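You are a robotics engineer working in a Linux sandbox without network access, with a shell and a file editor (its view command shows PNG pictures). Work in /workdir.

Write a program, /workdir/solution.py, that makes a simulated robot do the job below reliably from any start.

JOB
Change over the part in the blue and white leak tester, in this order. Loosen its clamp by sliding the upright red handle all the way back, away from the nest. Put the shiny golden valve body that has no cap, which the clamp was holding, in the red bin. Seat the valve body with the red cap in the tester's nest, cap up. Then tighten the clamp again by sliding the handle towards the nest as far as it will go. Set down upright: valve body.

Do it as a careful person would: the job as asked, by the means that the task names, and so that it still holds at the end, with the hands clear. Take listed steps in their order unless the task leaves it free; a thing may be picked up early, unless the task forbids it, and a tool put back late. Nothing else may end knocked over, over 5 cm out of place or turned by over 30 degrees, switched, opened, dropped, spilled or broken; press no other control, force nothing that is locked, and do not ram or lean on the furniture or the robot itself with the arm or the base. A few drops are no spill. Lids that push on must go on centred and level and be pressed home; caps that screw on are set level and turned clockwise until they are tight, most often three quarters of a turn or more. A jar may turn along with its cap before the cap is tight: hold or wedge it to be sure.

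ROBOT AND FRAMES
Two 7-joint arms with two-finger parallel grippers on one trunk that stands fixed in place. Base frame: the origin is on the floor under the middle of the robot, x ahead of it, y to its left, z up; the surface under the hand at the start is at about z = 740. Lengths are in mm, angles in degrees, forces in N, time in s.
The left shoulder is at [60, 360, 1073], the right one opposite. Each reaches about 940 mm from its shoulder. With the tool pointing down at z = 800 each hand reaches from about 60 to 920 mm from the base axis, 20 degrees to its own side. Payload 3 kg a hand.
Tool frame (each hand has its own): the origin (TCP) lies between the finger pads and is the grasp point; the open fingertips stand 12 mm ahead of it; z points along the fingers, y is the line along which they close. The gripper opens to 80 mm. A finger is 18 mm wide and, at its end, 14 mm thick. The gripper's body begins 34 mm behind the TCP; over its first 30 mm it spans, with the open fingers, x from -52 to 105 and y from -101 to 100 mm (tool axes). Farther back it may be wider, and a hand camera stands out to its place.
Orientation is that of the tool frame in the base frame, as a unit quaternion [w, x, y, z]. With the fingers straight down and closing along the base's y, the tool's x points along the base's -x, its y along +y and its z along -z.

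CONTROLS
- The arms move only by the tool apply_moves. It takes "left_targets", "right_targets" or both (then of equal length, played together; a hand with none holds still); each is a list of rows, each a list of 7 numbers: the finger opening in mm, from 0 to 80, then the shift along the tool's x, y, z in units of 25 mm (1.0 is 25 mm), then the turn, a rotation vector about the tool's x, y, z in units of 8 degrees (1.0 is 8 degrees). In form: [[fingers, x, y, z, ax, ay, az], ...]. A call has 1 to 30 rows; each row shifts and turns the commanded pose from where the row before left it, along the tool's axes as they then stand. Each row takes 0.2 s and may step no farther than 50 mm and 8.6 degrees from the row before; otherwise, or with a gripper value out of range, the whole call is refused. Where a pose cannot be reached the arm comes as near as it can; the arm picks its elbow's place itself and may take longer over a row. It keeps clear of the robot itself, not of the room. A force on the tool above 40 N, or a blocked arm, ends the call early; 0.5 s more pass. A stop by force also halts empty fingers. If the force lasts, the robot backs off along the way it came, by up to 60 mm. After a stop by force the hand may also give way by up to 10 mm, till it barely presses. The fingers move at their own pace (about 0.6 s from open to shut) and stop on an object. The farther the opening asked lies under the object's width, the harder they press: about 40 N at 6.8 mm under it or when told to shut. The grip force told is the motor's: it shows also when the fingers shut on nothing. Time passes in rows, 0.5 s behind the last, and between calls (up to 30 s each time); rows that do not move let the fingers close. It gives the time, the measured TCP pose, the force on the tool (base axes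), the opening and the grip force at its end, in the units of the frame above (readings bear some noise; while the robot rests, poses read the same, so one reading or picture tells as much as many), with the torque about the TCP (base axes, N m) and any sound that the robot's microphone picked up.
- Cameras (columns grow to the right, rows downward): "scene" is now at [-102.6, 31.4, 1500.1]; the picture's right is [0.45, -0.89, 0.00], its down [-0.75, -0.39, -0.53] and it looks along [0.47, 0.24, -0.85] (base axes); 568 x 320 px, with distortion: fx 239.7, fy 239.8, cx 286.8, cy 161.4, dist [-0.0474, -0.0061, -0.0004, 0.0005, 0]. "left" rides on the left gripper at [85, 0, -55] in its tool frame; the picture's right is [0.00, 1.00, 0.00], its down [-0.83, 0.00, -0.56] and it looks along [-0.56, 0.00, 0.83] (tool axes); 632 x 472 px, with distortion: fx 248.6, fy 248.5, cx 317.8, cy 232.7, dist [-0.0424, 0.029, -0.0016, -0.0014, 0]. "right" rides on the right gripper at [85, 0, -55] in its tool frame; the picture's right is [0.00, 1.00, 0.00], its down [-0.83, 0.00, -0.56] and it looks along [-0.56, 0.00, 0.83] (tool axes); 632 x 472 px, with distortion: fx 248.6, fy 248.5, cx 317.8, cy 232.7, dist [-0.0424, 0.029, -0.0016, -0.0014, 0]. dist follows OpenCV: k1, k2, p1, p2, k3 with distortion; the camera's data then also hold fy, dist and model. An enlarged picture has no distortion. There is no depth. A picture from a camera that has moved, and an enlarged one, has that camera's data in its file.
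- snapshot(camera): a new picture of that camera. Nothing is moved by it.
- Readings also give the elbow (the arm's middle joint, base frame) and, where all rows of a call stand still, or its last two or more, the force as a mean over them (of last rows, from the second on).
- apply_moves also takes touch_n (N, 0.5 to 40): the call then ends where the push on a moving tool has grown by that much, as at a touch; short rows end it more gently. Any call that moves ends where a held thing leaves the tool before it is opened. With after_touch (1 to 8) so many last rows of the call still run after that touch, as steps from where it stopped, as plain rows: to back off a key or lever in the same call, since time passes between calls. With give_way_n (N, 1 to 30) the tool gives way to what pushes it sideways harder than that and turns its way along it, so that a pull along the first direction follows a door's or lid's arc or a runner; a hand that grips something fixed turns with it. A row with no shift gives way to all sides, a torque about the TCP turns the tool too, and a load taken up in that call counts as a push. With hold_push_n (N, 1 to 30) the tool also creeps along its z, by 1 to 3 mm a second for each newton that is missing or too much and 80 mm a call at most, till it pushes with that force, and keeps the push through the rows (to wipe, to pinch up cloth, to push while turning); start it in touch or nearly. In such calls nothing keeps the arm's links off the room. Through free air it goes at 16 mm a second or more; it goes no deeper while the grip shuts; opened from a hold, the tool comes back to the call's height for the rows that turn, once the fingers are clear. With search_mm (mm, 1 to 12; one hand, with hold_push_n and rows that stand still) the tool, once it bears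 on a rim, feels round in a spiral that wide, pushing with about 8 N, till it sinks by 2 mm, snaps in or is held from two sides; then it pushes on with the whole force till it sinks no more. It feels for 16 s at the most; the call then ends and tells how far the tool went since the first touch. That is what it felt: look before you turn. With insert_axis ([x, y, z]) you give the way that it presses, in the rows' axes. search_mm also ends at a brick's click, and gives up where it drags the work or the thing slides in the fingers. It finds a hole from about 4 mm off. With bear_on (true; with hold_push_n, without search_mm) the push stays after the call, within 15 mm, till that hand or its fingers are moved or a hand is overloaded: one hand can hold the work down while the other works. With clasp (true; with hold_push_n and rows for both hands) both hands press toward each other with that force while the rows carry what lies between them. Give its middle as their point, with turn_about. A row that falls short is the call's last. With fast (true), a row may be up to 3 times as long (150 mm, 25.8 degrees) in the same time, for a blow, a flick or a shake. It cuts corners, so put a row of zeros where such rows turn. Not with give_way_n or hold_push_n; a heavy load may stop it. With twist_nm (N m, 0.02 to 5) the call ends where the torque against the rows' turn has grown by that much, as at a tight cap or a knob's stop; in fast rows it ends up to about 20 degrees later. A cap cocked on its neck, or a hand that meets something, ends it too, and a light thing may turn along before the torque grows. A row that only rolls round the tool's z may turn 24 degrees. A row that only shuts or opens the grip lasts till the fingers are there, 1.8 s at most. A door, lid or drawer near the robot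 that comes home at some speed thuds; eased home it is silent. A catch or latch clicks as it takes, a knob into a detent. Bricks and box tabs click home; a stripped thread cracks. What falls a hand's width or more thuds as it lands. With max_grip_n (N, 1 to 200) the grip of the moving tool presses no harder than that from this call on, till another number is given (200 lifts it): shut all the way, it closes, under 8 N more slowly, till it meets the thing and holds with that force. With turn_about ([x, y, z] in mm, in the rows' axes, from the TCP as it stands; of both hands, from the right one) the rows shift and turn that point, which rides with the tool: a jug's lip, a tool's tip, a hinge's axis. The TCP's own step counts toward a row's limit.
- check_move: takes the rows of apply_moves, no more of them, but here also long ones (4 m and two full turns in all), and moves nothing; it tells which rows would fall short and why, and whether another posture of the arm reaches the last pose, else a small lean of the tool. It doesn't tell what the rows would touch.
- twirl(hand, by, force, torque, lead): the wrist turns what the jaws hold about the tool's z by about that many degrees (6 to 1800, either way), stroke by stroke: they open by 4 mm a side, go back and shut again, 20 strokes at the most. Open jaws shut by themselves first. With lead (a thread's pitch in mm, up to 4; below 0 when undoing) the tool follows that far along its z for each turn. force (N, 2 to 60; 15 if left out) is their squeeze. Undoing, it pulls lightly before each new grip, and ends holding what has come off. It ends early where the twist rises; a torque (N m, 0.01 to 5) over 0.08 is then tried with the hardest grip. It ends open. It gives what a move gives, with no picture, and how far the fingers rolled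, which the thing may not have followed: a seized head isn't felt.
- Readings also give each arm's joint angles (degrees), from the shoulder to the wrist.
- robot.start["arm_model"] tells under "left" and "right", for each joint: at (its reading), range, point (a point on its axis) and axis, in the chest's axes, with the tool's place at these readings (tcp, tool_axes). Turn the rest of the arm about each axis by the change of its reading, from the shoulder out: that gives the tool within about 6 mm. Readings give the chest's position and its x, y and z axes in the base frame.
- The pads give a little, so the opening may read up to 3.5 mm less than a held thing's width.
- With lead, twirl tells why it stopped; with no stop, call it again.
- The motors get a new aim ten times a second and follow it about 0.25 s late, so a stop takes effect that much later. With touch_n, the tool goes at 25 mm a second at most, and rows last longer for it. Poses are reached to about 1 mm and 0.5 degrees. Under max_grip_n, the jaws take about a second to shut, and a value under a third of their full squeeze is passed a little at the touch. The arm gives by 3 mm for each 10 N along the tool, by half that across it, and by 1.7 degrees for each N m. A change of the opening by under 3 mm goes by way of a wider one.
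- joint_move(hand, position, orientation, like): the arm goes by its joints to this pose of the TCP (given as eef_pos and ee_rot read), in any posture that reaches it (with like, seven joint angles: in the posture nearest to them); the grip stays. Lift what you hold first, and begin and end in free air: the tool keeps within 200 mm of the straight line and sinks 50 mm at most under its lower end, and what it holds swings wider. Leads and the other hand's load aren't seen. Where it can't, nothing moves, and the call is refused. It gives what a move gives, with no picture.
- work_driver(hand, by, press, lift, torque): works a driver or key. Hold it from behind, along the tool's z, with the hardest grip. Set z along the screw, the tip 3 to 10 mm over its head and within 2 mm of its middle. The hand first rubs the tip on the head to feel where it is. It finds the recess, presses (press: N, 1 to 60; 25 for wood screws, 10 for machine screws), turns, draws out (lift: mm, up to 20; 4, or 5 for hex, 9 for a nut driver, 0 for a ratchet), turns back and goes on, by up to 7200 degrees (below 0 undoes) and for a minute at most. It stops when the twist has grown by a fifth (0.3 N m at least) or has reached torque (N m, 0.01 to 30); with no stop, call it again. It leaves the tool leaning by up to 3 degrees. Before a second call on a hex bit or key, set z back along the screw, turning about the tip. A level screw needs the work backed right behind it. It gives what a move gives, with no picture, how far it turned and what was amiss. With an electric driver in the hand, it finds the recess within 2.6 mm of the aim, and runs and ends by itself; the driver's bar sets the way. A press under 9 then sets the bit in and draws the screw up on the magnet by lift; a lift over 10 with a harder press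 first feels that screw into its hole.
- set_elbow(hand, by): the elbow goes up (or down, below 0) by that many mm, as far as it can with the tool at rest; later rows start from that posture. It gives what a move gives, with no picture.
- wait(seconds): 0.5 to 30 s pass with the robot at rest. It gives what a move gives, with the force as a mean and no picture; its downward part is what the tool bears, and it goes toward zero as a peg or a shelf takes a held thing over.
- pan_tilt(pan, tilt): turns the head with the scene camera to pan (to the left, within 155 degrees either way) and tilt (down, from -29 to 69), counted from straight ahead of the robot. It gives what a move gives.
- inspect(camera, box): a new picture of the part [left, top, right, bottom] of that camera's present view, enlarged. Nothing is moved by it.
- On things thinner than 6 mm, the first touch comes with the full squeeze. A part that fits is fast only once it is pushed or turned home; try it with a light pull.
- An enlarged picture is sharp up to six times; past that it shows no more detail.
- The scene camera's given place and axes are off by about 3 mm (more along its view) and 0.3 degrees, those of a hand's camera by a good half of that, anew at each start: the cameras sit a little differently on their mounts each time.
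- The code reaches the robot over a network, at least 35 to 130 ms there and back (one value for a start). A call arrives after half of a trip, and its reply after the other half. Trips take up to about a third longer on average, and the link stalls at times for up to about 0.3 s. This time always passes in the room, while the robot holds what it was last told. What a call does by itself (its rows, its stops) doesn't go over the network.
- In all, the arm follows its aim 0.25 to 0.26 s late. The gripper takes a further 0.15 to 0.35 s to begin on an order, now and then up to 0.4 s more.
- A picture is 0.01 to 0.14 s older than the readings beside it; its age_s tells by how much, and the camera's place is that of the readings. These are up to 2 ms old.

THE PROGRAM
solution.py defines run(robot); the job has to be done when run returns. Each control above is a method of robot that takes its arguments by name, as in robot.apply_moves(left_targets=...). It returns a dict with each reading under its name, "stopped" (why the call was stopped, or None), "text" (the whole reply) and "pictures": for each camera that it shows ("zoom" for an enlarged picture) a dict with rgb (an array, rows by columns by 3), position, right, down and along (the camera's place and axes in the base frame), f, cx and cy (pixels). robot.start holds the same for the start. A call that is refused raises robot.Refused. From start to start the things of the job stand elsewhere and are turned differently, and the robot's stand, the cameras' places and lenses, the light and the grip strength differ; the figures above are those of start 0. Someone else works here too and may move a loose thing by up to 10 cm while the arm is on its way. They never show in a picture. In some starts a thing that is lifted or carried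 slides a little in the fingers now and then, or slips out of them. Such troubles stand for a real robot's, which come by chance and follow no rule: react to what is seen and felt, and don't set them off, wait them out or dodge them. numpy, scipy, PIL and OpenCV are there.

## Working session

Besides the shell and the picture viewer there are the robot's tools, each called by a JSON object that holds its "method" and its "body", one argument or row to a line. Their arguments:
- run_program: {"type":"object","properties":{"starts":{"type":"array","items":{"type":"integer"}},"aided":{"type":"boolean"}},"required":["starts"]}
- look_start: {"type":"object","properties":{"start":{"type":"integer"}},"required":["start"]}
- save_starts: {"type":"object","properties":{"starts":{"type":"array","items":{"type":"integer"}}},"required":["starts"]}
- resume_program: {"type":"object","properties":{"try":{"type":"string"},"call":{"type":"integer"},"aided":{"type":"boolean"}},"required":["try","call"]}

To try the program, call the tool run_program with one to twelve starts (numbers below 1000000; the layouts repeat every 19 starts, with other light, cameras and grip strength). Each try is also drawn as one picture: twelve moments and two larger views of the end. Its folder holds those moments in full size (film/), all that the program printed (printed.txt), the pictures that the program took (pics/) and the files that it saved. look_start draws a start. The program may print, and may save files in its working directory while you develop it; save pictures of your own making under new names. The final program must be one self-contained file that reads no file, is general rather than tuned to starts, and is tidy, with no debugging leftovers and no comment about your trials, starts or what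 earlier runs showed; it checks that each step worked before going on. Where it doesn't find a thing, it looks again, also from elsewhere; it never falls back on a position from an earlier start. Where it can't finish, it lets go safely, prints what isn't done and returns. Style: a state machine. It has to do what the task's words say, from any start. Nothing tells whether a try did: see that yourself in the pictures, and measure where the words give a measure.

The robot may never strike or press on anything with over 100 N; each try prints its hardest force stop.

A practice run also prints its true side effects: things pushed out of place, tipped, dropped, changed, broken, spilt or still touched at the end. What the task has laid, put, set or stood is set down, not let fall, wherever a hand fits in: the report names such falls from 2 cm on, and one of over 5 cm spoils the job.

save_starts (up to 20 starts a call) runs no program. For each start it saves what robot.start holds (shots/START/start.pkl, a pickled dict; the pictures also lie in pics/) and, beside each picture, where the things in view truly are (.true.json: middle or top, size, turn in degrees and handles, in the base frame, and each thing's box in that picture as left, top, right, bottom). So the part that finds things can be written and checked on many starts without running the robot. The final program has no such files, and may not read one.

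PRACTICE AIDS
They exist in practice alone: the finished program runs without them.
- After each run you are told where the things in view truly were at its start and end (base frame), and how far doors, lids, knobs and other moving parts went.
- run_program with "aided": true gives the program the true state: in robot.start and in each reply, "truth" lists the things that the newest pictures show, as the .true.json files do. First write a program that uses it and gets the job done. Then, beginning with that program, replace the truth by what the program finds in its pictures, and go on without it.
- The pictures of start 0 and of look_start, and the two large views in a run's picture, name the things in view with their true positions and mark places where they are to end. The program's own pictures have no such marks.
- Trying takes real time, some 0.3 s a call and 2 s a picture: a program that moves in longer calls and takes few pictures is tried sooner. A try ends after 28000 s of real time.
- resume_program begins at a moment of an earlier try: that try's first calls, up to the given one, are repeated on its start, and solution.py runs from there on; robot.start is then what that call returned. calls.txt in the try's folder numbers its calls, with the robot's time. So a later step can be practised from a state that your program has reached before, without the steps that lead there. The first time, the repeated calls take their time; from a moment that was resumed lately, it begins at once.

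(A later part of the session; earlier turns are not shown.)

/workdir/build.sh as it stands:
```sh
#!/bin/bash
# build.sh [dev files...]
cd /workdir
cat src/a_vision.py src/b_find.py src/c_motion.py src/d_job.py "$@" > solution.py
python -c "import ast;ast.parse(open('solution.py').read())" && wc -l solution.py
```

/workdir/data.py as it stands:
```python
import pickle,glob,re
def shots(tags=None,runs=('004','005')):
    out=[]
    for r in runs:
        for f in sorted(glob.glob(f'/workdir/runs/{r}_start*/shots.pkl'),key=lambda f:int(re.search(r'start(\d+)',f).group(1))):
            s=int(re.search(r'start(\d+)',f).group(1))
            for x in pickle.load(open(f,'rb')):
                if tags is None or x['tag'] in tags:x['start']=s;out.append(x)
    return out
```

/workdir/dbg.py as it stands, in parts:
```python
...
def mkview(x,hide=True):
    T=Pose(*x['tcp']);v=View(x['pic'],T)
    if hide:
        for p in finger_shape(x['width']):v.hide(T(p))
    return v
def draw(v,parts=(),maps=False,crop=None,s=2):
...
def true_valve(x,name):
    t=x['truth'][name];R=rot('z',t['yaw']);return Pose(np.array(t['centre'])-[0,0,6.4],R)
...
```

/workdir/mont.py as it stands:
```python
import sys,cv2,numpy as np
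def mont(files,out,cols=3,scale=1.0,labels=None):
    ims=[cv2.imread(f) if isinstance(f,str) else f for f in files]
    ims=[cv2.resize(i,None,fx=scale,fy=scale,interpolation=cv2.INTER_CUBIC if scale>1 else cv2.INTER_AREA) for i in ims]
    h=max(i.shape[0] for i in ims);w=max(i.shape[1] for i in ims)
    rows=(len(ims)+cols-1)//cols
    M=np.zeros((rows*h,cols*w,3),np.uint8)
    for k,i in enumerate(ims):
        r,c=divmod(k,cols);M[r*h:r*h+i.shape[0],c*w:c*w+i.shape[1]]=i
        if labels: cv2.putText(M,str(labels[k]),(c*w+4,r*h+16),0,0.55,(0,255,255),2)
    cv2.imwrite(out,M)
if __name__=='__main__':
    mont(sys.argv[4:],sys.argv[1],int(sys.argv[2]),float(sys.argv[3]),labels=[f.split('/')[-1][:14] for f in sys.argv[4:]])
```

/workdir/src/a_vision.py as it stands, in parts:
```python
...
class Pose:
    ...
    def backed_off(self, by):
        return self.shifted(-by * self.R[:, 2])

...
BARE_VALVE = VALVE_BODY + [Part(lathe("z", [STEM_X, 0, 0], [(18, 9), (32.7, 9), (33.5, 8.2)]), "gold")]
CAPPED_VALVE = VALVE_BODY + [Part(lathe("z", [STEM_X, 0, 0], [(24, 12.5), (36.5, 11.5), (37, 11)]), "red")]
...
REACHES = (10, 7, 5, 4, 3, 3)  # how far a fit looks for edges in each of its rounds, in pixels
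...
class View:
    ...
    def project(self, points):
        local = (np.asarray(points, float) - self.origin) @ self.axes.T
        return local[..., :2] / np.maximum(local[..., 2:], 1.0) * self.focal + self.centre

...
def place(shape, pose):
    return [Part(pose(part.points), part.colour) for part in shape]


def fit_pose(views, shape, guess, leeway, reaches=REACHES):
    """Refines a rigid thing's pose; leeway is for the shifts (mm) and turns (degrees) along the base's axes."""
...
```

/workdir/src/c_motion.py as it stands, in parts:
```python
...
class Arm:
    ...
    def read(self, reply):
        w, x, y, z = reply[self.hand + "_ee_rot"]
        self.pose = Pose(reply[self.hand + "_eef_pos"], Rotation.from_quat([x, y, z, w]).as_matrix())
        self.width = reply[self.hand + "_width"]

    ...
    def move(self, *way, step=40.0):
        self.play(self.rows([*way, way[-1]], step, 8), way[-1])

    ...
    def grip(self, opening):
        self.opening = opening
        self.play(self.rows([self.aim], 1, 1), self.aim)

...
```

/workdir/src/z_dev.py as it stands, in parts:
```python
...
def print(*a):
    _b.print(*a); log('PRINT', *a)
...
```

```bash
cd /workdir && cat > exp.py <<'EOF'
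def tv(robot,tag,name='cracked valve body'):
    r=robot.snapshot(camera='left')
    t=[t for t in r['truth'] if t['name']==name]
    print(tag,[{k:x[k] for k in('centre','yaw','tilt')} for x in t],[k for k in r] if tag=='held' else '')
def run(robot):
    r=robot.wait(seconds=0.5);r['pictures']=robot.snapshot(camera='left')['pictures'];r['arm_model']=robot.start['arm_model'];robot.start=r
    a=Arm(robot,'left');a.opening=0.0
    tv(robot,'held')
    a.grip(31.0);tv(robot,'open')
    robot.wait(seconds=1);tv(robot,'1s')
    a.move(a.aim.backed_off(30),step=20);tv(robot,'backed')
EOF
./build.sh exp.py
```

```text
1072 solution.py
```

{"method": "resume_program", "body": {
  "try": "010_start19",
  "call": 39,
  "aided": true
}}

```text
start 19: the program ran to its end; ended at 61 s after 9 calls; force stops 0; side effects: none; picture: runs/012_start19/film.png
truly, at the start (base frame, mm): tester clamp middle [790.0, 95.0, 811.0], slid to 27.0 (shut 0.0, open 35.0); cracked valve body middle [790.0, 185.0, 795.0], turned -90.0 degrees; scrap bin middle [522.0, -14.0, 770.0], turned 132.0 degrees; capped valve body middle [450.0, 130.0, 767.0], turned -90.0 degrees; leak tester nest top [790.0, 185.0, 768.0], turned -90.0 degrees; press lever middle [862.0, -190.0, 1095.0], turned to -0.0 degrees (shut 0.0, open 100.0); press ram middle [850.0, -140.0, 966.0], slid to 0.0 (shut 0.0, open 42.0); rework bin middle [580.0, -200.0, 770.0], turned -88.0 degrees; red dust cap middle [450.0, 124.0, 791.0], turned -90.0 degrees; finished parts tray middle [605.0, 250.0, 750.0], turned -90.0 degrees; marking punch middle [850.0, -140.0, 867.0], slid to -0.0 (shut 0.0, open 5.0); sponge middle [580.0, -380.0, 756.0]; brass valve blank middle [645.0, 450.0, 771.0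], turned -88.0 degrees; brass valve blank middle [575.0, 520.0, 771.0], turned -96.0 degrees; brush switch middle [797.0, -380.0, 780.0], turned to -30.0 degrees (shut -30.0, open 30.0); air valve lever middle [900.0, 174.0, 924.0], turned to 0.0 degrees (shut 0.0, open 90.0)
truly, at the end (base frame, mm): tester clamp middle [790.0, 68.0, 811.0], slid to -0.0 (shut 0.0, open 35.0); cracked valve body middle [521.0, -12.0, 771.0], turned -90.0 degrees; scrap bin middle [522.0, -14.0, 770.0], turned 132.0 degrees; capped valve body middle [450.0, 130.0, 767.0], turned -90.0 degrees; leak tester nest top [790.0, 185.0, 768.0], turned -90.0 degrees; red dust cap middle [450.0, 124.0, 791.0], turned -90.0 degrees; rework bin middle [580.0, -200.0, 770.0], turned -88.0 degrees; small spray bottle trigger middle [345.0, -620.0, 920.0], turned to -0.0 degrees (shut 0.0, open 20.0); finished parts tray middle [605.0, 250.0, 750.0], turned -90.0 degrees; small spray bottle middle [350.0, -590.0, 852.0], turned 80.0 degrees; sponge middle [580.0, -380.0, 756.0]; press ram middle [850.0, -140.0, 966.0], slid to 0.0 (shut 0.0, open 42.0); test button middle [900.0, 80.0, 897.0], slid to -0.0 (shut 0.0, open 4.0); oil jug middle [670.0, -565.0, 812.0], turned 10.0 degrees; air valve lever middle [900.0, 174.0, 924.0], turned to 0.0 degrees (shut 0.0, open 90.0)
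truly, parts that move: tester clamp slides from 0 (shut) to 35 (open) mm: 27 at the start, -0 to 27 on the way, -0 at the end; press lever turns from 0 (shut) to 100 (open) degrees: -0 at the start, -0 to -0 on the way, -0 at the end; press ram slides from 0 (shut) to 42 (open) mm: 0 at the start, 0 to 0 on the way, 0 at the end; marking punch slides from 0 (shut) to 5 (open) mm: -0 at the start, -0 to -0 on the way, -0 at the end; brush switch turns from -30 (shut) to 30 (open) degrees: -30 at the start, -30 to -30 on the way, -30 at the end; air valve lever turns from 0 (shut) to 90 (open) degrees: 0 at the start, 0 to 0 on the way, 0 at the end; small spray bottle trigger turns from 0 (shut) to 20 (open) degrees: -0 at the start, -0 to -0 on the way, -0 at the end; test button slides from 0 (shut) to 4 (open) mm: -0 at the start, -0 to -0 on the way, -0 at the end
held [{'centre': [523.0, -12.0, 772.0], 'yaw': -90.0, 'tilt': 4}] ['stopped', 'text', 'taken', 'truth', 'pictures']
open [{'centre': [521.0, -12.0, 771.0], 'yaw': -90.0, 'tilt': 0}] 
1s [{'centre': [521.0, -12.0, 771.0], 'yaw': -90.0, 'tilt': 0}] 
backed [{'centre': [521.0, -12.0, 771.0], 'yaw': -90.0, 'tilt': 0}]
```

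```bash
cd /workdir && cat > t14.py <<'EOF'
exec(open('dbg.py').read())
np.set_printoptions(precision=1,suppress=True,linewidth=200)
S=shots();ims=[];res={}
for s in S:
    if s['tag'] not in('near cracked valve body','held cracked valve body','over bin','held capped valve body','over nest','near capped valve body'):continue
    name='capped' if 'capped' in s['tag'] or s['tag']=='over nest' else 'cracked'
    shape=BARE_VALVE if name=='cracked' else CAPPED_VALVE
    t=s['truth'][name+' valve body']
    v=mkview(s);T=true_valve(s,name+' valve body')
    P0,m0=fit_pose([v],shape,T,[5,5,5,.01,.01,3],(14,)+REACHES)
    P,m=fit_pose([v],shape,P0,[5,5,5,3,20,5])
    e=Rotation.from_matrix(P.R@T.R.T).as_rotvec(degrees=True)
    res.setdefault(s['tag'],[]).append('%d:%.1f(%d)'%(s['start'],e[1],t['tilt']))
    if s['start']==5:
        c=v.project(T.p);ims.append(draw(v,place(shape,P0),crop=(c[0]-75,c[1]-55,c[0]+75,c[1]+85),s=4))
for k,r in res.items():print(k,*r)
mont(ims,'v/a.png',3)
EOF
python t14.py
```

```text
near cracked valve body 0:0.4(0) 16:-0.1(0) 18:0.0(0) 2:0.1(0) 3:0.4(0) 4:-0.6(0) 5:0.7(0) 6:0.1(0) 7:-0.3(0) 8:0.1(0) 9:-0.1(0)
held cracked valve body 0:-0.6(1) 16:-0.4(1) 18:-1.2(1) 2:-1.1(1) 3:-1.6(1) 4:-1.0(0) 5:-0.8(0) 6:-3.0(1) 7:-0.5(0) 8:-1.1(1) 9:-0.3(0)
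over bin 0:-1.6(0) 16:-0.9(1) 18:-3.3(0) 2:-1.7(1) 3:-0.4(0) 4:0.7(1) 5:-1.1(0) 6:-1.1(0) 7:-1.9(0) 8:-2.4(1)
near capped valve body 0:0.1(0) 16:0.2(0) 18:0.2(0) 2:0.7(0) 3:-0.4(0) 4:0.0(0) 5:0.5(0) 6:-0.4(0) 7:-0.1(0) 8:0.0(0)
held capped valve body 0:-1.1(1) 16:-1.1(0) 18:-0.6(1) 2:-1.4(0) 3:-0.9(0) 4:-1.8(0) 5:-1.9(0) 6:-1.6(0) 7:-1.2(2) 8:-1.5(0)
over nest 0:-0.7(1) 16:-0.4(0) 18:-0.5(0) 2:-0.7(0) 3:-0.8(0) 4:-1.4(0) 5:-1.3(0) 6:-1.4(0) 7:-0.6(1) 8:-0.9(1)
```

View /workdir/v/a.png

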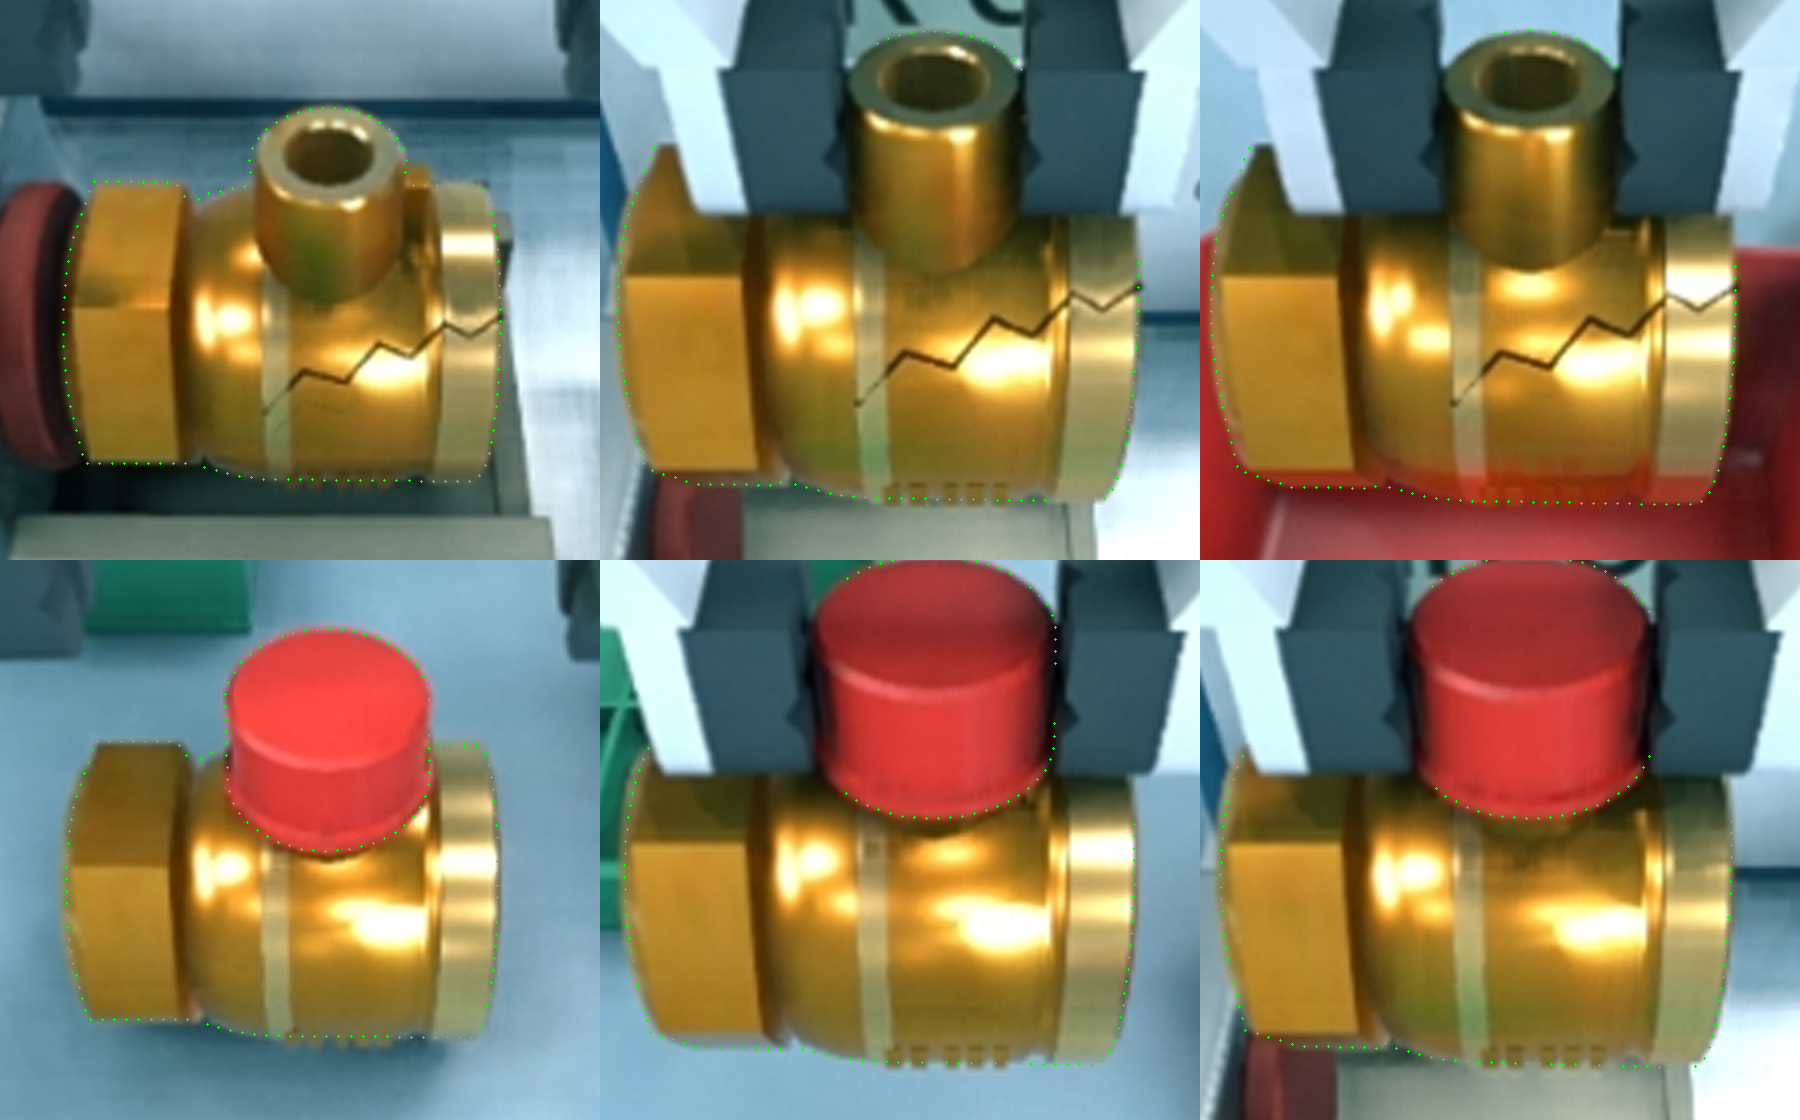

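```bash
cd /workdir; cat build.sh; wc -l src/*; cat src/a_vision.py
```

```text
#!/bin/bash
# build.sh [dev files...]
cd /workdir
cat src/a_vision.py src/b_find.py src/c_motion.py src/d_job.py "$@" > solution.py
python -c "import ast;ast.parse(open('solution.py').read())" && wc -l solution.py
  342 src/a_vision.py
  105 src/b_find.py
  198 src/c_motion.py
  416 src/d_job.py
   44 src/z_dev.py
 1105 total
"""Changes over the valve body in the leak tester.

The hand camera finds things by fitting the outlines of simple models to colour edges. A state
machine does the job step by step and looks at the result of each step before it goes on.
"""
from collections import Counter, namedtuple
from enum import Enum, auto

import cv2
import numpy as np
from scipy.spatial.transform import Rotation

BENCH = 740.0
UP = np.array([0.0, 0.0, 1.0])
DOWN = np.diag([-1.0, 1.0, -1.0])  # fingers down, closing along y, camera nearest the robot


# ---------------------------------------------------------------- geometry

def rot(axis, degrees):
    return Rotation.from_euler(axis, degrees, degrees=True).as_matrix()


def angle(a, b):
    return np.degrees(np.arccos(np.clip(a @ b / np.linalg.norm(a) / np.linalg.norm(b), -1, 1)))


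def heading(v):
    return np.degrees(np.arctan2(v[1], v[0]))


def wrap(degrees):
    return (degrees + 180) % 360 - 180


def ramp(x, low, high):
    return np.clip((x - low) / (high - low), 0, 1)


class Pose:
    """A place p and axes R (columns) in the base frame."""

    def __init__(self, p, R):
        self.p, self.R = np.array(p, float), R

    def __call__(self, points):
        return np.asarray(points, float) @ self.R.T + self.p

    def __mul__(self, other):
        return Pose(self(other.p), self.R @ other.R)

    def inverse(self):
        return Pose(-self.R.T @ self.p, self.R.T)

    def shifted(self, by):
        return Pose(self.p + by, self.R)

    def at_height(self, z):
        return Pose([self.p[0], self.p[1], z], self.R)

    def at_least(self, z):
        return self.at_height(max(z, self.p[2]))

    def backed_off(self, by):
        return self.shifted(-by * self.R[:, 2])

    def levelled(self):
        return Pose(self.p, rot("z", heading(self.R[:, 0])))

    def distance(self, other):
        return np.linalg.norm(self.p - other.p)

    def near(self, other, millimetres, degrees):
        turn = np.degrees(Rotation.from_matrix(self.R.T @ other.R).magnitude())
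        return self.distance(other) < millimetres and turn < degrees

    @property
    def tilt(self):
        return angle(self.R[:, 2], UP)


# ---------------------------------------------------------------- shapes
# A shape is a list of convex parts. A part without a colour only hides others.

Part = namedtuple("Part", "points colour")


def lathe(axis, centre, profile, sides=28):
    """Points of a round body; the profile lists (position along the axis, radius)."""
    turn = np.linspace(0, 2 * np.pi, sides, endpoint=False)
    rings = [np.c_[np.full(sides, along), r * np.cos(turn), r * np.sin(turn)] for along, r in profile]
    order = {"x": [0, 1, 2], "y": [1, 0, 2], "z": [1, 2, 0]}[axis]
    return np.vstack(rings)[:, order] + centre


def points_of(shape):
    return np.vstack([part.points for part in shape])


def box(xs, ys, zs):
    return np.array([[x, y, z] for x in xs for y in ys for z in zs], float)


# Valve frame: origin in the middle of the bore, x from the hexagon to the flange, z up the stem.
VALVE_RADIUS, VALVE_LENGTH, STEM_X = 20.8, 54.0, 6.0
VALVE_BODY = [
    Part(np.vstack([lathe("x", 0, [(-25.5, 21.5), (-14.5, 21.5)], 6), lathe("x", 0, [(-27, 17.3)])]), "gold"),
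    Part(lathe("x", 0, [(-14, 17.3), (-11, 19.3), (-7, 20.3), (-3, 20.8), (26, 20.8), (27, 20)]), "gold"),
]
BARE_VALVE = VALVE_BODY + [Part(lathe("z", [STEM_X, 0, 0], [(18, 9), (32.7, 9), (33.5, 8.2)]), "gold")]
CAPPED_VALVE = VALVE_BODY + [Part(lathe("z", [STEM_X, 0, 0], [(24, 12.5), (36.5, 11.5), (37, 11)]), "red")]

# Bin frame: origin in the middle of its foot.
BIN_HEIGHT, BIN_FLOOR = 60.0, 4.0


def rounded_square(half, z, radius=5.0):
    turn = np.radians(np.arange(0, 360, 22.5) + 11.25)
    rim = np.c_[np.cos(turn), np.sin(turn)]
    return np.c_[np.sign(rim) * (half - radius) + radius * rim, np.full(len(rim), z)]


BIN = [Part(np.vstack([rounded_square(62.5, BIN_HEIGHT), rounded_square(56, 0)]), "red")]

# Tester frame: origin in the middle of the nest's floor, x towards the cabinet, y the way the clamp shuts.
NEST_HEIGHT = 28.0
HANDLE_BACK, HANDLE_Z = -158.0, 78.0
SEATED = Pose([0, 0, VALVE_RADIUS], rot("z", -90))


def tester_shape(slide, loaded):
    parts = [
        Part(lathe("z", [0, HANDLE_BACK + slide, 0], [(55.5, 10.6), (93, 10.6), (96, 8)]), "red"),
        Part(lathe("y", [0, 0, 22.5], [(30.3, 18.8), (35.2, 18.8)]), "red"),
        Part(lathe("y", [0, slide, 22.5], [(-61.5, 18.8), (-57.3, 18.8)]), "red"),
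        Part(lathe("y", [0, slide, 22.5], [(-69, 18.8), (-62.5, 18.8)]), None),
        Part(box([75], [-145, 55], [0.5, 115.5]), "white"),
    ]
    if loaded:
        parts += [Part(SEATED(part.points), None) for part in CAPPED_VALVE]
    return parts


def pad_shape(opening):
    """The fingers' dark pads in the tool frame."""
    y = opening / 2 + np.array([0, 9.5])
    return [Part(box([-9.5, 8], side * y, [-4.8, 10.5]), "dark") for side in (-1, 1)]


def finger_shape(opening):
    """The pads and their levers in the tool frame, a little oversize."""
    parts = []
    for side in (-1, 1):
        y = side * (opening / 2 + np.array([-0.5, 15, 8, 20, 42]))
        parts.append(box([-10, 10], y[[0, 1]], [-10, 13]))
        parts.append(np.vstack([box([-11, 11], y[[2, 1]], [0]), box([-13, 13], y[[3, 4]], [-28, -40])]))
    return parts


# ---------------------------------------------------------------- pictures

REACHES = (10, 7, 5, 4, 3, 3)  # how far a fit looks for edges in each of its rounds, in pixels

Patch = namedtuple("Patch", "spot ray yellowness corners")


def camera_pose(picture):
    return Pose(picture["position"], np.array([picture["right"], picture["down"], picture["along"]], float).T)


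class View:
    """A hand camera's picture, undistorted, with colour maps and a mask of what is in free view."""

    def __init__(self, picture, tool):
        camera = camera_pose(picture)
        self.origin, self.axes, self.tool = camera.p, camera.R.T, tool
        self.focal = np.array([picture["f"], picture.get("fy", picture["f"])], float)
        self.centre = np.array([picture["cx"], picture["cy"]], float)
        lens = np.array([[self.focal[0], 0, self.centre[0]], [0, self.focal[1], self.centre[1]], [0, 0, 1]])
        dist = np.array(picture.get("dist", np.zeros(5)), float)
        raw = np.asarray(picture["rgb"]).astype(np.float32)
        self.rgb = cv2.undistort(raw, lens, dist)
        free = (cv2.undistort(np.ones(raw.shape[:2], np.float32), lens, dist) > 0.99).astype(np.uint8)
        housing_row = int(self.project(tool([[19, 0, -32]]))[0, 1])
        free[housing_row:] = 0
        self.free = free.astype(np.float32)

        # The gripper's white housing along the picture's lower edge gives the colour cast.
        rows, columns = free.shape
        housing = raw[rows - 16:, columns // 4:-columns // 4].reshape(-1, 3)
        unclipped = housing[housing.max(1) < 250]
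        white = np.median(unclipped if len(unclipped) > 200 else housing, 0) + 1
        r, g, b = np.moveaxis(np.log(cv2.GaussianBlur(self.rgb, (0, 0), 0.6) * (white[1] / white) + 10), 2, 0)
        self.yellowness = g - b
        self.maps = {
            "gold": ramp(g - b, 0.18, 0.42) * ramp(r - g, -0.25, -0.05),
            "red": ramp(r - g, 0.4, 0.7) * (1 - ramp(g - b, 0.25, 0.5)),
            "green": ramp(g - r, 0.3, 0.5) * ramp(g - b, 0.05, 0.15),
            "dark": 1 - ramp(g - np.log(white[1] + 10), -0.95, -0.65),
            "white": (1 - ramp(np.maximum(abs(b - r), abs(g - r)), 0.25, 0.5)) * ramp(g - np.median(g), -0.5, -0.2),
        }

    def hide(self, points):
        cv2.fillConvexPoly(self.free, cv2.convexHull(self.project(points).round().astype(np.int32)), 0)

    def depth(self, points):
        return (points - self.origin) @ self.axes[2]

    def project(self, points):
        local = (np.asarray(points, float) - self.origin) @ self.axes.T
        return local[..., :2] / np.maximum(local[..., 2:], 1.0) * self.focal + self.centre

    def ray(self, pixel):
        ray = np.append((np.asarray(pixel) - self.centre) / self.focal, 1.0) @ self.axes
        return ray / np.linalg.norm(ray)

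    def at_height(self, pixel, z):
        ray = self.ray(pixel)
        return self.origin + ray * (z - self.origin[2]) / min(ray[2], -0.05)

    @staticmethod
    def sample(image, pixels):
        grid = np.asarray(pixels, np.float32).reshape(len(pixels), -1, 2)
        values = cv2.remap(image, grid[..., 0], grid[..., 1], cv2.INTER_LINEAR)
        return values.reshape(np.shape(pixels)[:-1] + image.shape[2:])

    def patches(self, colour, z, smallest, largest):
        """Patches of a colour whose area, if they lie at height z, is within these limits (mm2)."""
        mask = (self.maps[colour] * self.free > 0.5).astype(np.uint8)
        mask = cv2.morphologyEx(mask, cv2.MORPH_CLOSE, np.ones((3, 3), np.uint8))
        count, labels, stats, centres = cv2.connectedComponentsWithStats(mask)
        found = []
        for k in range(1, count):
            ray, spot = self.ray(centres[k]), self.at_height(centres[k], z)
            area = stats[k, 4] * (self.depth(spot) / self.focal[0]) ** 2 * (ray @ self.axes[2])
            if stats[k, 4] >= 25 and smallest <= area <= largest:
                hull = cv2.convexHull(cv2.findNonZero((labels == k).astype(np.uint8)))[:, 0]
                corners = np.array([self.at_height(pixel, z) for pixel in hull])
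                found.append(Patch(spot, ray, np.median(self.yellowness[labels == k]), corners))
        return found


def outline(view, parts, spacing=3.0):
    """Points on the visible outline of posed parts: (part, corner a, corner b, share of b, outward normal)."""
    hulls = []
    for part in parts:
        pixels = view.project(part.points)
        corners = cv2.convexHull(pixels.astype(np.float32), returnPoints=False)[:, 0]
        edges = pixels[np.roll(corners, -1)] - pixels[corners]
        lengths = np.linalg.norm(edges, axis=1) + 1e-9
        normals = np.c_[edges[:, 1], -edges[:, 0]] / lengths[:, None]
        hulls.append((pixels, corners, lengths, normals, view.depth(part.points).mean()))
    found = []
    for i, (pixels, corners, lengths, normals, depth) in enumerate(hulls):
        if parts[i].colour is None or view.depth(parts[i].points).min() < 20:
            continue
        ends = np.cumsum(lengths)
        steps = np.linspace(0, ends[-1], int(np.clip(ends[-1] / spacing, 8, 150)), endpoint=False)
        edge = np.searchsorted(ends, steps, side="right")
        share = 1 - (ends[edge] - steps) / lengths[edge]
        a, b = corners[edge], np.roll(corners, -1)[edge]
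        spots = pixels[a] + share[:, None] * (pixels[b] - pixels[a])
        keep = view.sample(view.free, spots) > 0.99
        for j, (others, other_corners, _, other_normals, other_depth) in enumerate(hulls):
            if j != i and (parts[j].colour in (parts[i].colour, None) or other_depth < depth):
                outside = spots @ other_normals.T - np.sum(others[other_corners] * other_normals, 1)
                keep &= outside.max(1) > 1.0
        if keep.any():
            found.append((i, a[keep], b[keep], share[keep, None], normals[edge[keep]]))
    return found


def find_edges(view, colour, spots, normals, reach):
    """How far along each normal the colour ends, in pixels, and whether such an edge is there at all."""
    half = 5
    steps = np.arange(-2 * reach - half, 2 * reach + half + 1) / 2
    lines = spots[:, None] + steps[:, None] * normals[:, None]
    sums = np.cumsum(np.pad(view.sample(view.maps[colour], lines), ((0, 0), (1, 0))), 1)
    at = np.arange(half, len(steps) - half)
    drop = (sums[:, at] - sums[:, at - half] - sums[:, at + half + 1] + sums[:, at + 1]) / half
    best = np.argmax(drop * (1 - 0.3 * abs(steps[at]) / reach), 1)
    rows = np.arange(len(spots))
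    window = (rows[:, None], at[best, None] + np.arange(-half, half + 1))
    good = (drop[rows, best] > 0.35) & (view.sample(view.free, lines)[window].min(1) > 0.99)
    # The edge lies where the picture is half way from the inner to the outer colour.
    rgb = view.sample(view.rgb, lines)[window]
    contrast = rgb[:, 0] - rgb[:, -1]
    inner = np.einsum("nkc,nc->nk", rgb - rgb[:, -1:], contrast) / (np.sum(contrast ** 2, 1)[:, None] + 1)
    return steps[at[best]] + (np.clip(inner, 0, 1).sum(1) - half - 0.5) / 2, good


def fit(views, posed, leeway, reaches=REACHES):
    """Finds the numbers x for which the outline of posed(x) lies on the pictures' colour edges.

    leeway says how far from 0 each number may well be. Also returns the share of the outline that matches.
    """
    leeway = np.array(leeway, float)
    x, match = np.zeros(len(leeway)), 0.0
    for reach in reaches:
        variants = [posed(x)] + [posed(x + 0.1 * unit) for unit in np.eye(len(x))]
        slopes, gaps, total = [], [], 0
        for view in views:
            for i, a, b, share, normals in outline(view, variants[0]):
                ends = view.project(np.array([variant[i].points for variant in variants]))
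                spots = ends[:, a] * (1 - share) + ends[:, b] * share
                gap, good = find_edges(view, variants[0][i].colour, spots[0], normals, reach)
                slopes.append(np.einsum("knc,nc->nk", spots[1:] - spots[0], normals)[good] / 0.1)
                gaps.append(gap[good])
                total += len(gap)
        if sum(map(len, gaps)) < 12:
            return x, 0.0
        slopes, gaps = np.vstack(slopes), np.concatenate(gaps)
        step = np.zeros(len(x))
        for _ in range(5):
            weight = 0.25 / (1 + ((gaps - slopes @ step) / (0.25 * reach)) ** 2)
            step = np.linalg.solve(slopes.T @ (slopes * weight[:, None]) + np.diag(leeway ** -2),
                                   slopes.T @ (weight * gaps) - x / leeway ** 2)
        x = x + step
        match = np.sum(abs(gaps - slopes @ step) < 1.5) / total
    return x, match


def place(shape, pose):
    return [Part(pose(part.points), part.colour) for part in shape]


def fit_pose(views, shape, guess, leeway, reaches=REACHES):
    """Refines a rigid thing's pose; leeway is for the shifts (mm) and turns (degrees) along the base's axes."""
    def pose(x):
        return Pose(guess.p + x[:3], Rotation.from_rotvec(x[3:], degrees=True).as_matrix() @ guess.R)

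    x, match = fit(views, lambda x: place(shape, pose(x)), leeway, reaches)
    return pose(x), match


def fit_tester(views, guess, slide, loaded):
    """Refines the tester's pose and the clamp's travel from the handle, the seals and the front panel."""
    def pose(x):
        return Pose(guess.p + x[:3], rot("z", x[3]) @ guess.R)

    x, match = fit(views, lambda x: place(tester_shape(slide + x[4], loaded), pose(x)), [20, 20, 4, 10, 20])
    return pose(x), slide + x[4], match
```

```bash
cd /workdir; cat src/b_find.py; cat src/c_motion.py
```

```text
# ---------------------------------------------------------------- finding things

SHINY = 0.48  # polished brass is yellower than this, cast blanks are not
RESTING_ROLLS = (0, 37, 60, 107)  # turns about the bore at which a valve lies still


def find_tester(view):
    """The tester's pose and clamp travel, from a red handle at the right distance from a golden body."""
    nest_z = BENCH + NEST_HEIGHT
    fits = []
    for handle in view.patches("red", nest_z + HANDLE_Z, 350, 1800):
        for body in view.patches("gold", nest_z + VALVE_RADIUS, 1000, 3500):
            towards = (body.spot - handle.spot)[:2]
            slide = -HANDLE_BACK - np.linalg.norm(towards)
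            if -15 < slide < 50:
                guess = Pose([*body.spot[:2], nest_z], rot("z", heading(towards) - 90))
                fits.append(fit_tester([view], guess, slide, True))
    pose, slide, match = max(fits, key=lambda found: found[2], default=(None, None, 0))
    return (pose, slide) if match > 0.6 else None


def find_bin(view):
    fits = []
    for patch in view.patches("red", BENCH + 0.7 * BIN_HEIGHT, 4000, 30000):
        for yaw in (0, 22, 45, 68):
            guess = Pose([*patch.spot[:2], BENCH], rot("z", yaw))
            pose, _ = fit_pose([view], BIN, guess, [40, 40, 1, 0.1, 0.1, 30], (40, 30, 22, 16))
            pose, match = fit_pose([view], BIN, pose.at_height(BENCH), [20, 20, 2, 0.1, 0.1, 20])
            fits.append((pose, match * min(1.0, in_sight(view, place(BIN, pose)) / 0.65)))
    pose, match = max(fits, key=lambda found: found[1], default=(None, 0))
    return pose if match > 0.7 else None


def find_clutter(view):
    """Outlines, each at its likely height, of the coloured things that stand about: trays, bins and parts."""
    heights = {"green": BENCH + 21, "gold": BENCH + BIN_HEIGHT}
    return [patch.corners for colour, z in heights.items() for patch in view.patches(colour, z, 700, 80000)]


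def in_sight(view, parts):
    """The share of the parts' outline that is neither hidden by the hand nor outside the picture."""
    corners = cv2.convexHull(view.project(points_of(parts)).astype(np.float32))[:, 0]
    closed = np.vstack([corners, corners[:1]])
    run = np.r_[0, np.cumsum(np.linalg.norm(np.diff(closed, axis=0), axis=1))]
    steps = np.linspace(0, run[-1], 100)
    return view.sample(view.free, np.c_[np.interp(steps, run, closed[:, 0]), np.interp(steps, run, closed[:, 1])]).mean()


def resemblance(view, shape, poses, size=64):
    """For poses of a valve at about one place: how well each one's colours cover those in the picture."""
    scale = size / 96 * view.depth(poses[0].p) / view.focal[0]
    corner = view.project(poses[0].p) - size / 2 / scale
    grid = corner + np.dstack(np.meshgrid(np.arange(size), np.arange(size))) / scale
    free = view.sample(view.free, grid)
    gold, red = (view.sample(view.maps[colour], grid) * free for colour in ("gold", "red"))
    scores = []
    for pose in poses:
        canvas = np.zeros((size, size), np.uint8)
        for part in sorted(place(shape, pose), key=lambda part: -view.depth(part.points).mean()):
            hull = cv2.convexHull(((view.project(part.points) - corner) * scale * 8).round().astype(np.int32))
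            cv2.fillConvexPoly(canvas, hull, 1 if part.colour == "gold" else 2, shift=3)
        common = gold[canvas == 1].sum() + red[canvas == 2].sum()
        scores.append(common / (free[canvas > 0].sum() + gold[canvas != 1].sum() + 1))
    return np.array(scores)


def fit_valve(views, shape, centre):
    """The best pose of a valve that lies anyhow at this place, and a score for it."""
    lying = [rot("x", roll) for roll in {side * roll for roll in RESTING_ROLLS for side in (1, -1)}]
    poses = [Pose(centre, rot("z", yaw) @ tilt)
             for tilt in lying + [rot("y", 90), rot("y", -90)] for yaw in range(0, 360, 20)]
    ranked = np.argsort(-sum(resemblance(view, shape, poses) for view in views))
    fits = [fit_pose(views, shape, poses[k], [10, 10, 10, 15, 15, 15]) for k in ranked[:6]]
    scores = [(match + np.mean([resemblance(view, shape, [pose]) for view in views])) / 2 for pose, match in fits]
    return fits[int(np.argmax(scores))][0], max(scores)


def shiny_patches(view, near):
    """Patches that may be a polished valve body, the nearest first."""
    patches = [patch for patch in view.patches("gold", BENCH + VALVE_RADIUS + 4, 700, 5000) if patch.yellowness > SHINY]
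    return sorted(patches, key=lambda patch: np.linalg.norm((patch.spot - near)[:2]))


def identify_valve(views, shape, centre):
    """The pose of what lies at this place if it is a valve of this shape and not of the other."""
    pose, score = fit_valve(views, shape, centre)
    _, other_score = fit_valve(views, BARE_VALVE if shape is CAPPED_VALVE else CAPPED_VALVE, centre)
    return pose if score > max(0.65, other_score) else None


def find_valve(first, second, shape, near):
    """The pose of the valve of this shape that two pictures from different places show."""
    for a in shiny_patches(first, near):
        for b in shiny_patches(second, near):
            along = np.linalg.lstsq(np.c_[a.ray, -b.ray], second.origin - first.origin, rcond=None)[0]
            ends = np.array([first.origin + along[0] * a.ray, second.origin + along[1] * b.ray])
            centre = ends.mean(0)
            meet = np.linalg.norm(ends[0] - ends[1]) < 12 and 0 < centre[2] - BENCH < 120
            if meet and np.linalg.norm((centre - near)[:2]) < 110:
                pose = identify_valve([first, second], shape, centre)
                if pose is not None:
                    return pose
    return None


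# ---------------------------------------------------------------- arms

class Trouble(Exception):
    """A step did not work out."""


class Arm:
    TRAVEL_HEIGHT = BENCH + 180

    def __init__(self, robot, hand):
        self.robot, self.hand = robot, hand
        self.shoulder = np.add(robot.start["arm_model"][hand]["point"][0], robot.start["chest position"])
        self.parking = Pose([400, np.sign(self.shoulder[1]) * 480, BENCH + 380], DOWN)
        self.read(robot.start)
        self.aim, self.opening = self.pose, 80.0
        self.mount = self.pose.inverse() * camera_pose(robot.start["pictures"][hand])
        self.mount_errors = []

    def read(self, reply):
        w, x, y, z = reply[self.hand + "_ee_rot"]
        self.pose = Pose(reply[self.hand + "_eef_pos"], Rotation.from_quat([x, y, z, w]).as_matrix())
        self.width = reply[self.hand + "_width"]

    def rows(self, way, step, turn):
        rows, start = [], self.aim
        for pose in way:
            spin = Rotation.from_matrix(start.R.T @ pose.R).as_rotvec(degrees=True)
            count = int(np.ceil(max(start.distance(pose) / step, np.linalg.norm(spin) / turn, 1)))
            for k in range(count):
                axes = start.R @ Rotation.from_rotvec(spin * k / count, degrees=True).as_matrix()
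                shift = axes.T @ (pose.p - start.p) / count
                rows.append([float(value) for value in (self.opening, *(shift / 25), *(spin / count / 8))])
            start = pose
        return rows

    def play(self, rows, goal, **options):
        """Runs the rows; says whether a touch ended them, and raises Trouble at any other stop."""
        for first in range(0, len(rows), 30):
            reply = self.robot.apply_moves(**{self.hand + "_targets": rows[first:first + 30]}, **options)
            self.read(reply)
            stopped = reply["stopped"]
            if stopped:
                break
        self.aim = goal if not stopped and self.pose.near(goal, 5, 3) else self.pose
        if stopped and "as much as was asked" not in stopped:
            raise Trouble(stopped)
        return bool(stopped)

    def move(self, *way, step=40.0):
        self.play(self.rows([*way, way[-1]], step, 8), way[-1])

    def arrive(self, *way, step=40.0):
        """Moves and insists on getting there."""
        self.move(*way, step=step)
        if not self.pose.near(way[-1], 8, 5):
            raise Trouble(f"the {self.hand} hand fell short of its goal")

    def trim(self, goal):
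        """Takes out what a move has left between the measured pose and the goal."""
        if not self.pose.near(goal, 1.0, 1.0):
            self.aim = self.pose
            self.move(goal, step=10)

    def feel(self, goal, force, step=4.0):
        """Goes gently towards the goal; says whether something stands in the way.

        A jolt can pass for a touch, so only a touch that comes again at the same place counts.
        """
        for attempt in range(6):
            start = self.pose
            if not self.play(self.rows([goal], step, 2), goal, touch_n=force):
                return False
            if attempt and self.pose.distance(start) < 1.0:
                break
        return True

    def grip(self, opening):
        self.opening = opening
        self.play(self.rows([self.aim], 1, 1), self.aim)

    def way_to(self, pose):
        """Up, across above the things on the bench, and down to the pose."""
        return [self.aim.at_least(self.TRAVEL_HEIGHT), pose.at_least(self.TRAVEL_HEIGHT), pose]

    def look(self):
        """A new picture. Where the open pads show in it tells how far the camera sits off its mount."""
        picture = self.robot.snapshot(camera=self.hand)["pictures"][self.hand]
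        tool = camera_pose(picture) * self.mount.inverse()
        view = View(picture, tool)
        if self.width > 79:
            seen, match = fit_pose([view], pad_shape(80), tool, [5, 5, 5, 0.01, 0.01, 0.01], (14, 10, 7, 5, 4, 3, 3))
            if match > 0.5:
                self.mount_errors.append(tool.inverse()(seen.p))
        if self.mount_errors:
            view.origin = view.origin - tool.R @ np.median(self.mount_errors, 0)
        for points in finger_shape(self.width):
            view.hide(tool(points))
        return view

    def look_from(self, pose):
        self.opening = 80.0
        self.move(*self.way_to(pose))
        return self.look()

    def spare_reach(self, tool):
        """Roughly how much farther the arm could stretch at this tool pose."""
        flange = (tool([0, 0, -207]) - self.shoulder) @ tool.R
        return 705 - np.hypot(np.hypot(flange[0], flange[1]) - 88, flange[2])

    def reaches(self, way):
        rows = self.rows(way, 300, 45)
        return "fall short" not in self.robot.check_move(**{self.hand + "_targets": rows[:30]})["text"]


# ---------------------------------------------------------------- grasps and room for the hand

Grasp = namedtuple("Grasp", "pose opening width cost")  # pose: the tool in the valve's frame


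def grasps(shape):
    """Ways to hold a valve: by its stem, by its two ends, or across its body."""
    # The bare stem is short: there the fingertips go down till they touch the body.
    stem, height = (24.3, 35.5) if shape is CAPPED_VALVE else (17.7, 32.0)
    found = []
    for flip in (0, 180):
        along, across = (rot("z", flip + turn) @ SEATED.R.T @ DOWN for turn in (0, 90))
        for lean in (0, -15, 15, -28, 28):
            middle = rot("x", lean) @ [STEM_X, 28 * np.sin(np.radians(lean)), height]
            found.append(Grasp(Pose(middle, rot("x", lean) @ along), stem + 13, stem, 1.5 * abs(lean)))
        for lean in range(-160, 161, 10):
            found.append(Grasp(Pose(rot("x", lean) @ (10 * UP), rot("x", lean) @ along), 72.0, VALVE_LENGTH, 50))
        for lean in (-55, -45, 45, 55):
            found.append(Grasp(Pose(rot("y", lean) @ (7 * UP), rot("y", lean) @ across), 60.0, 2 * VALVE_RADIUS, 60))
    return found


def hand_points(opening):
    """Points on the underside of the gripper, its camera and its fingers, in the tool frame."""
    x, y = np.meshgrid(np.linspace(-96, 105, 21), np.linspace(-101, 101, 21))
    points = [np.c_[x.ravel(), y.ravel(), np.interp(x.ravel(), [-96, -52, 75, 105], [-90, -34, -34, -55])]]
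    z = np.array([-28, -21, -14, -7, 0, 12, 12])
    outside = opening / 2 + np.array([42, 35, 28, 21, 15, 14, 0])
    points += [np.c_[np.full(len(z), x), side * outside, z] for x in (-9, 0, 9) for side in (-1, 1)]
    return np.vstack(points)


class Terrain:
    """A height map of the bench and of the things on it."""

    CELL, CORNER = 4.0, np.array([0.0, -800.0])

    def __init__(self, level):
        self.level = level
        self.heights = np.full((400, 300), level, np.float32)

    def cells(self, points):
        return np.clip(((points[..., :2] - self.CORNER) / self.CELL).round().astype(np.int32), 0, [299, 399])

    def add(self, points, hollow=False):
        """Raises the map to the points' top: under their hull, or only under its rim."""
        mask, hull = np.zeros(self.heights.shape, np.uint8), cv2.convexHull(self.cells(points))
        cv2.polylines(mask, [hull], True, 1, 2)
        if not hollow:
            cv2.fillConvexPoly(mask, hull, 1)
        self.heights[mask > 0] = np.maximum(self.heights[mask > 0], points[:, 2].max())

    def clearance(self, points):
        cells = self.cells(points)
        return np.min(points[:, 2] - self.heights[cells[:, 1], cells[:, 0]])

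    def open_spots(self):
        """The middles of the widest bare patches of bench that both hands reach."""
        room = cv2.distanceTransform((self.heights <= self.level).astype(np.uint8), cv2.DIST_L2, 5) * self.CELL
        spots = np.array([[x, y, self.level] for x in range(360, 561, 20) for y in range(-240, 241, 20)])
        cells = self.cells(spots)
        room = room[cells[:, 1], cells[:, 0]]
        chosen = []
        for k in np.argsort(np.linalg.norm(spots[:, :2] - [450, 0], axis=1) / 20 - np.minimum(room, 140)):
            if room[k] > 60 and all(np.linalg.norm(spots[k] - spot) > 70 for spot in chosen):
                chosen.append(spots[k])
        return chosen[:3]


def tester_blocks(slide):
    """Boxes round the tester's plate, nest, clamp, handle and cabinet and the machines beside it, in its frame."""
    return [
        box([-55, 75], [-165, 75], [-12]),
        box([-31, 31], [-35, 36], [10]),
        box([-29, 29], [38, 60], [44]),
        box([-22, 22], [HANDLE_BACK, -58 + slide], [41]),
        box([-11, 11], HANDLE_BACK + slide + np.array([-11, 11]), [96]),
        box([75, 160], [-155, 65], [122]),
        box([95, 125], [-120, 30], [165]),
        box([10, 300], [-800, -230], [500]),
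        box([10, 300], [200, 800], [100]),
    ]
```

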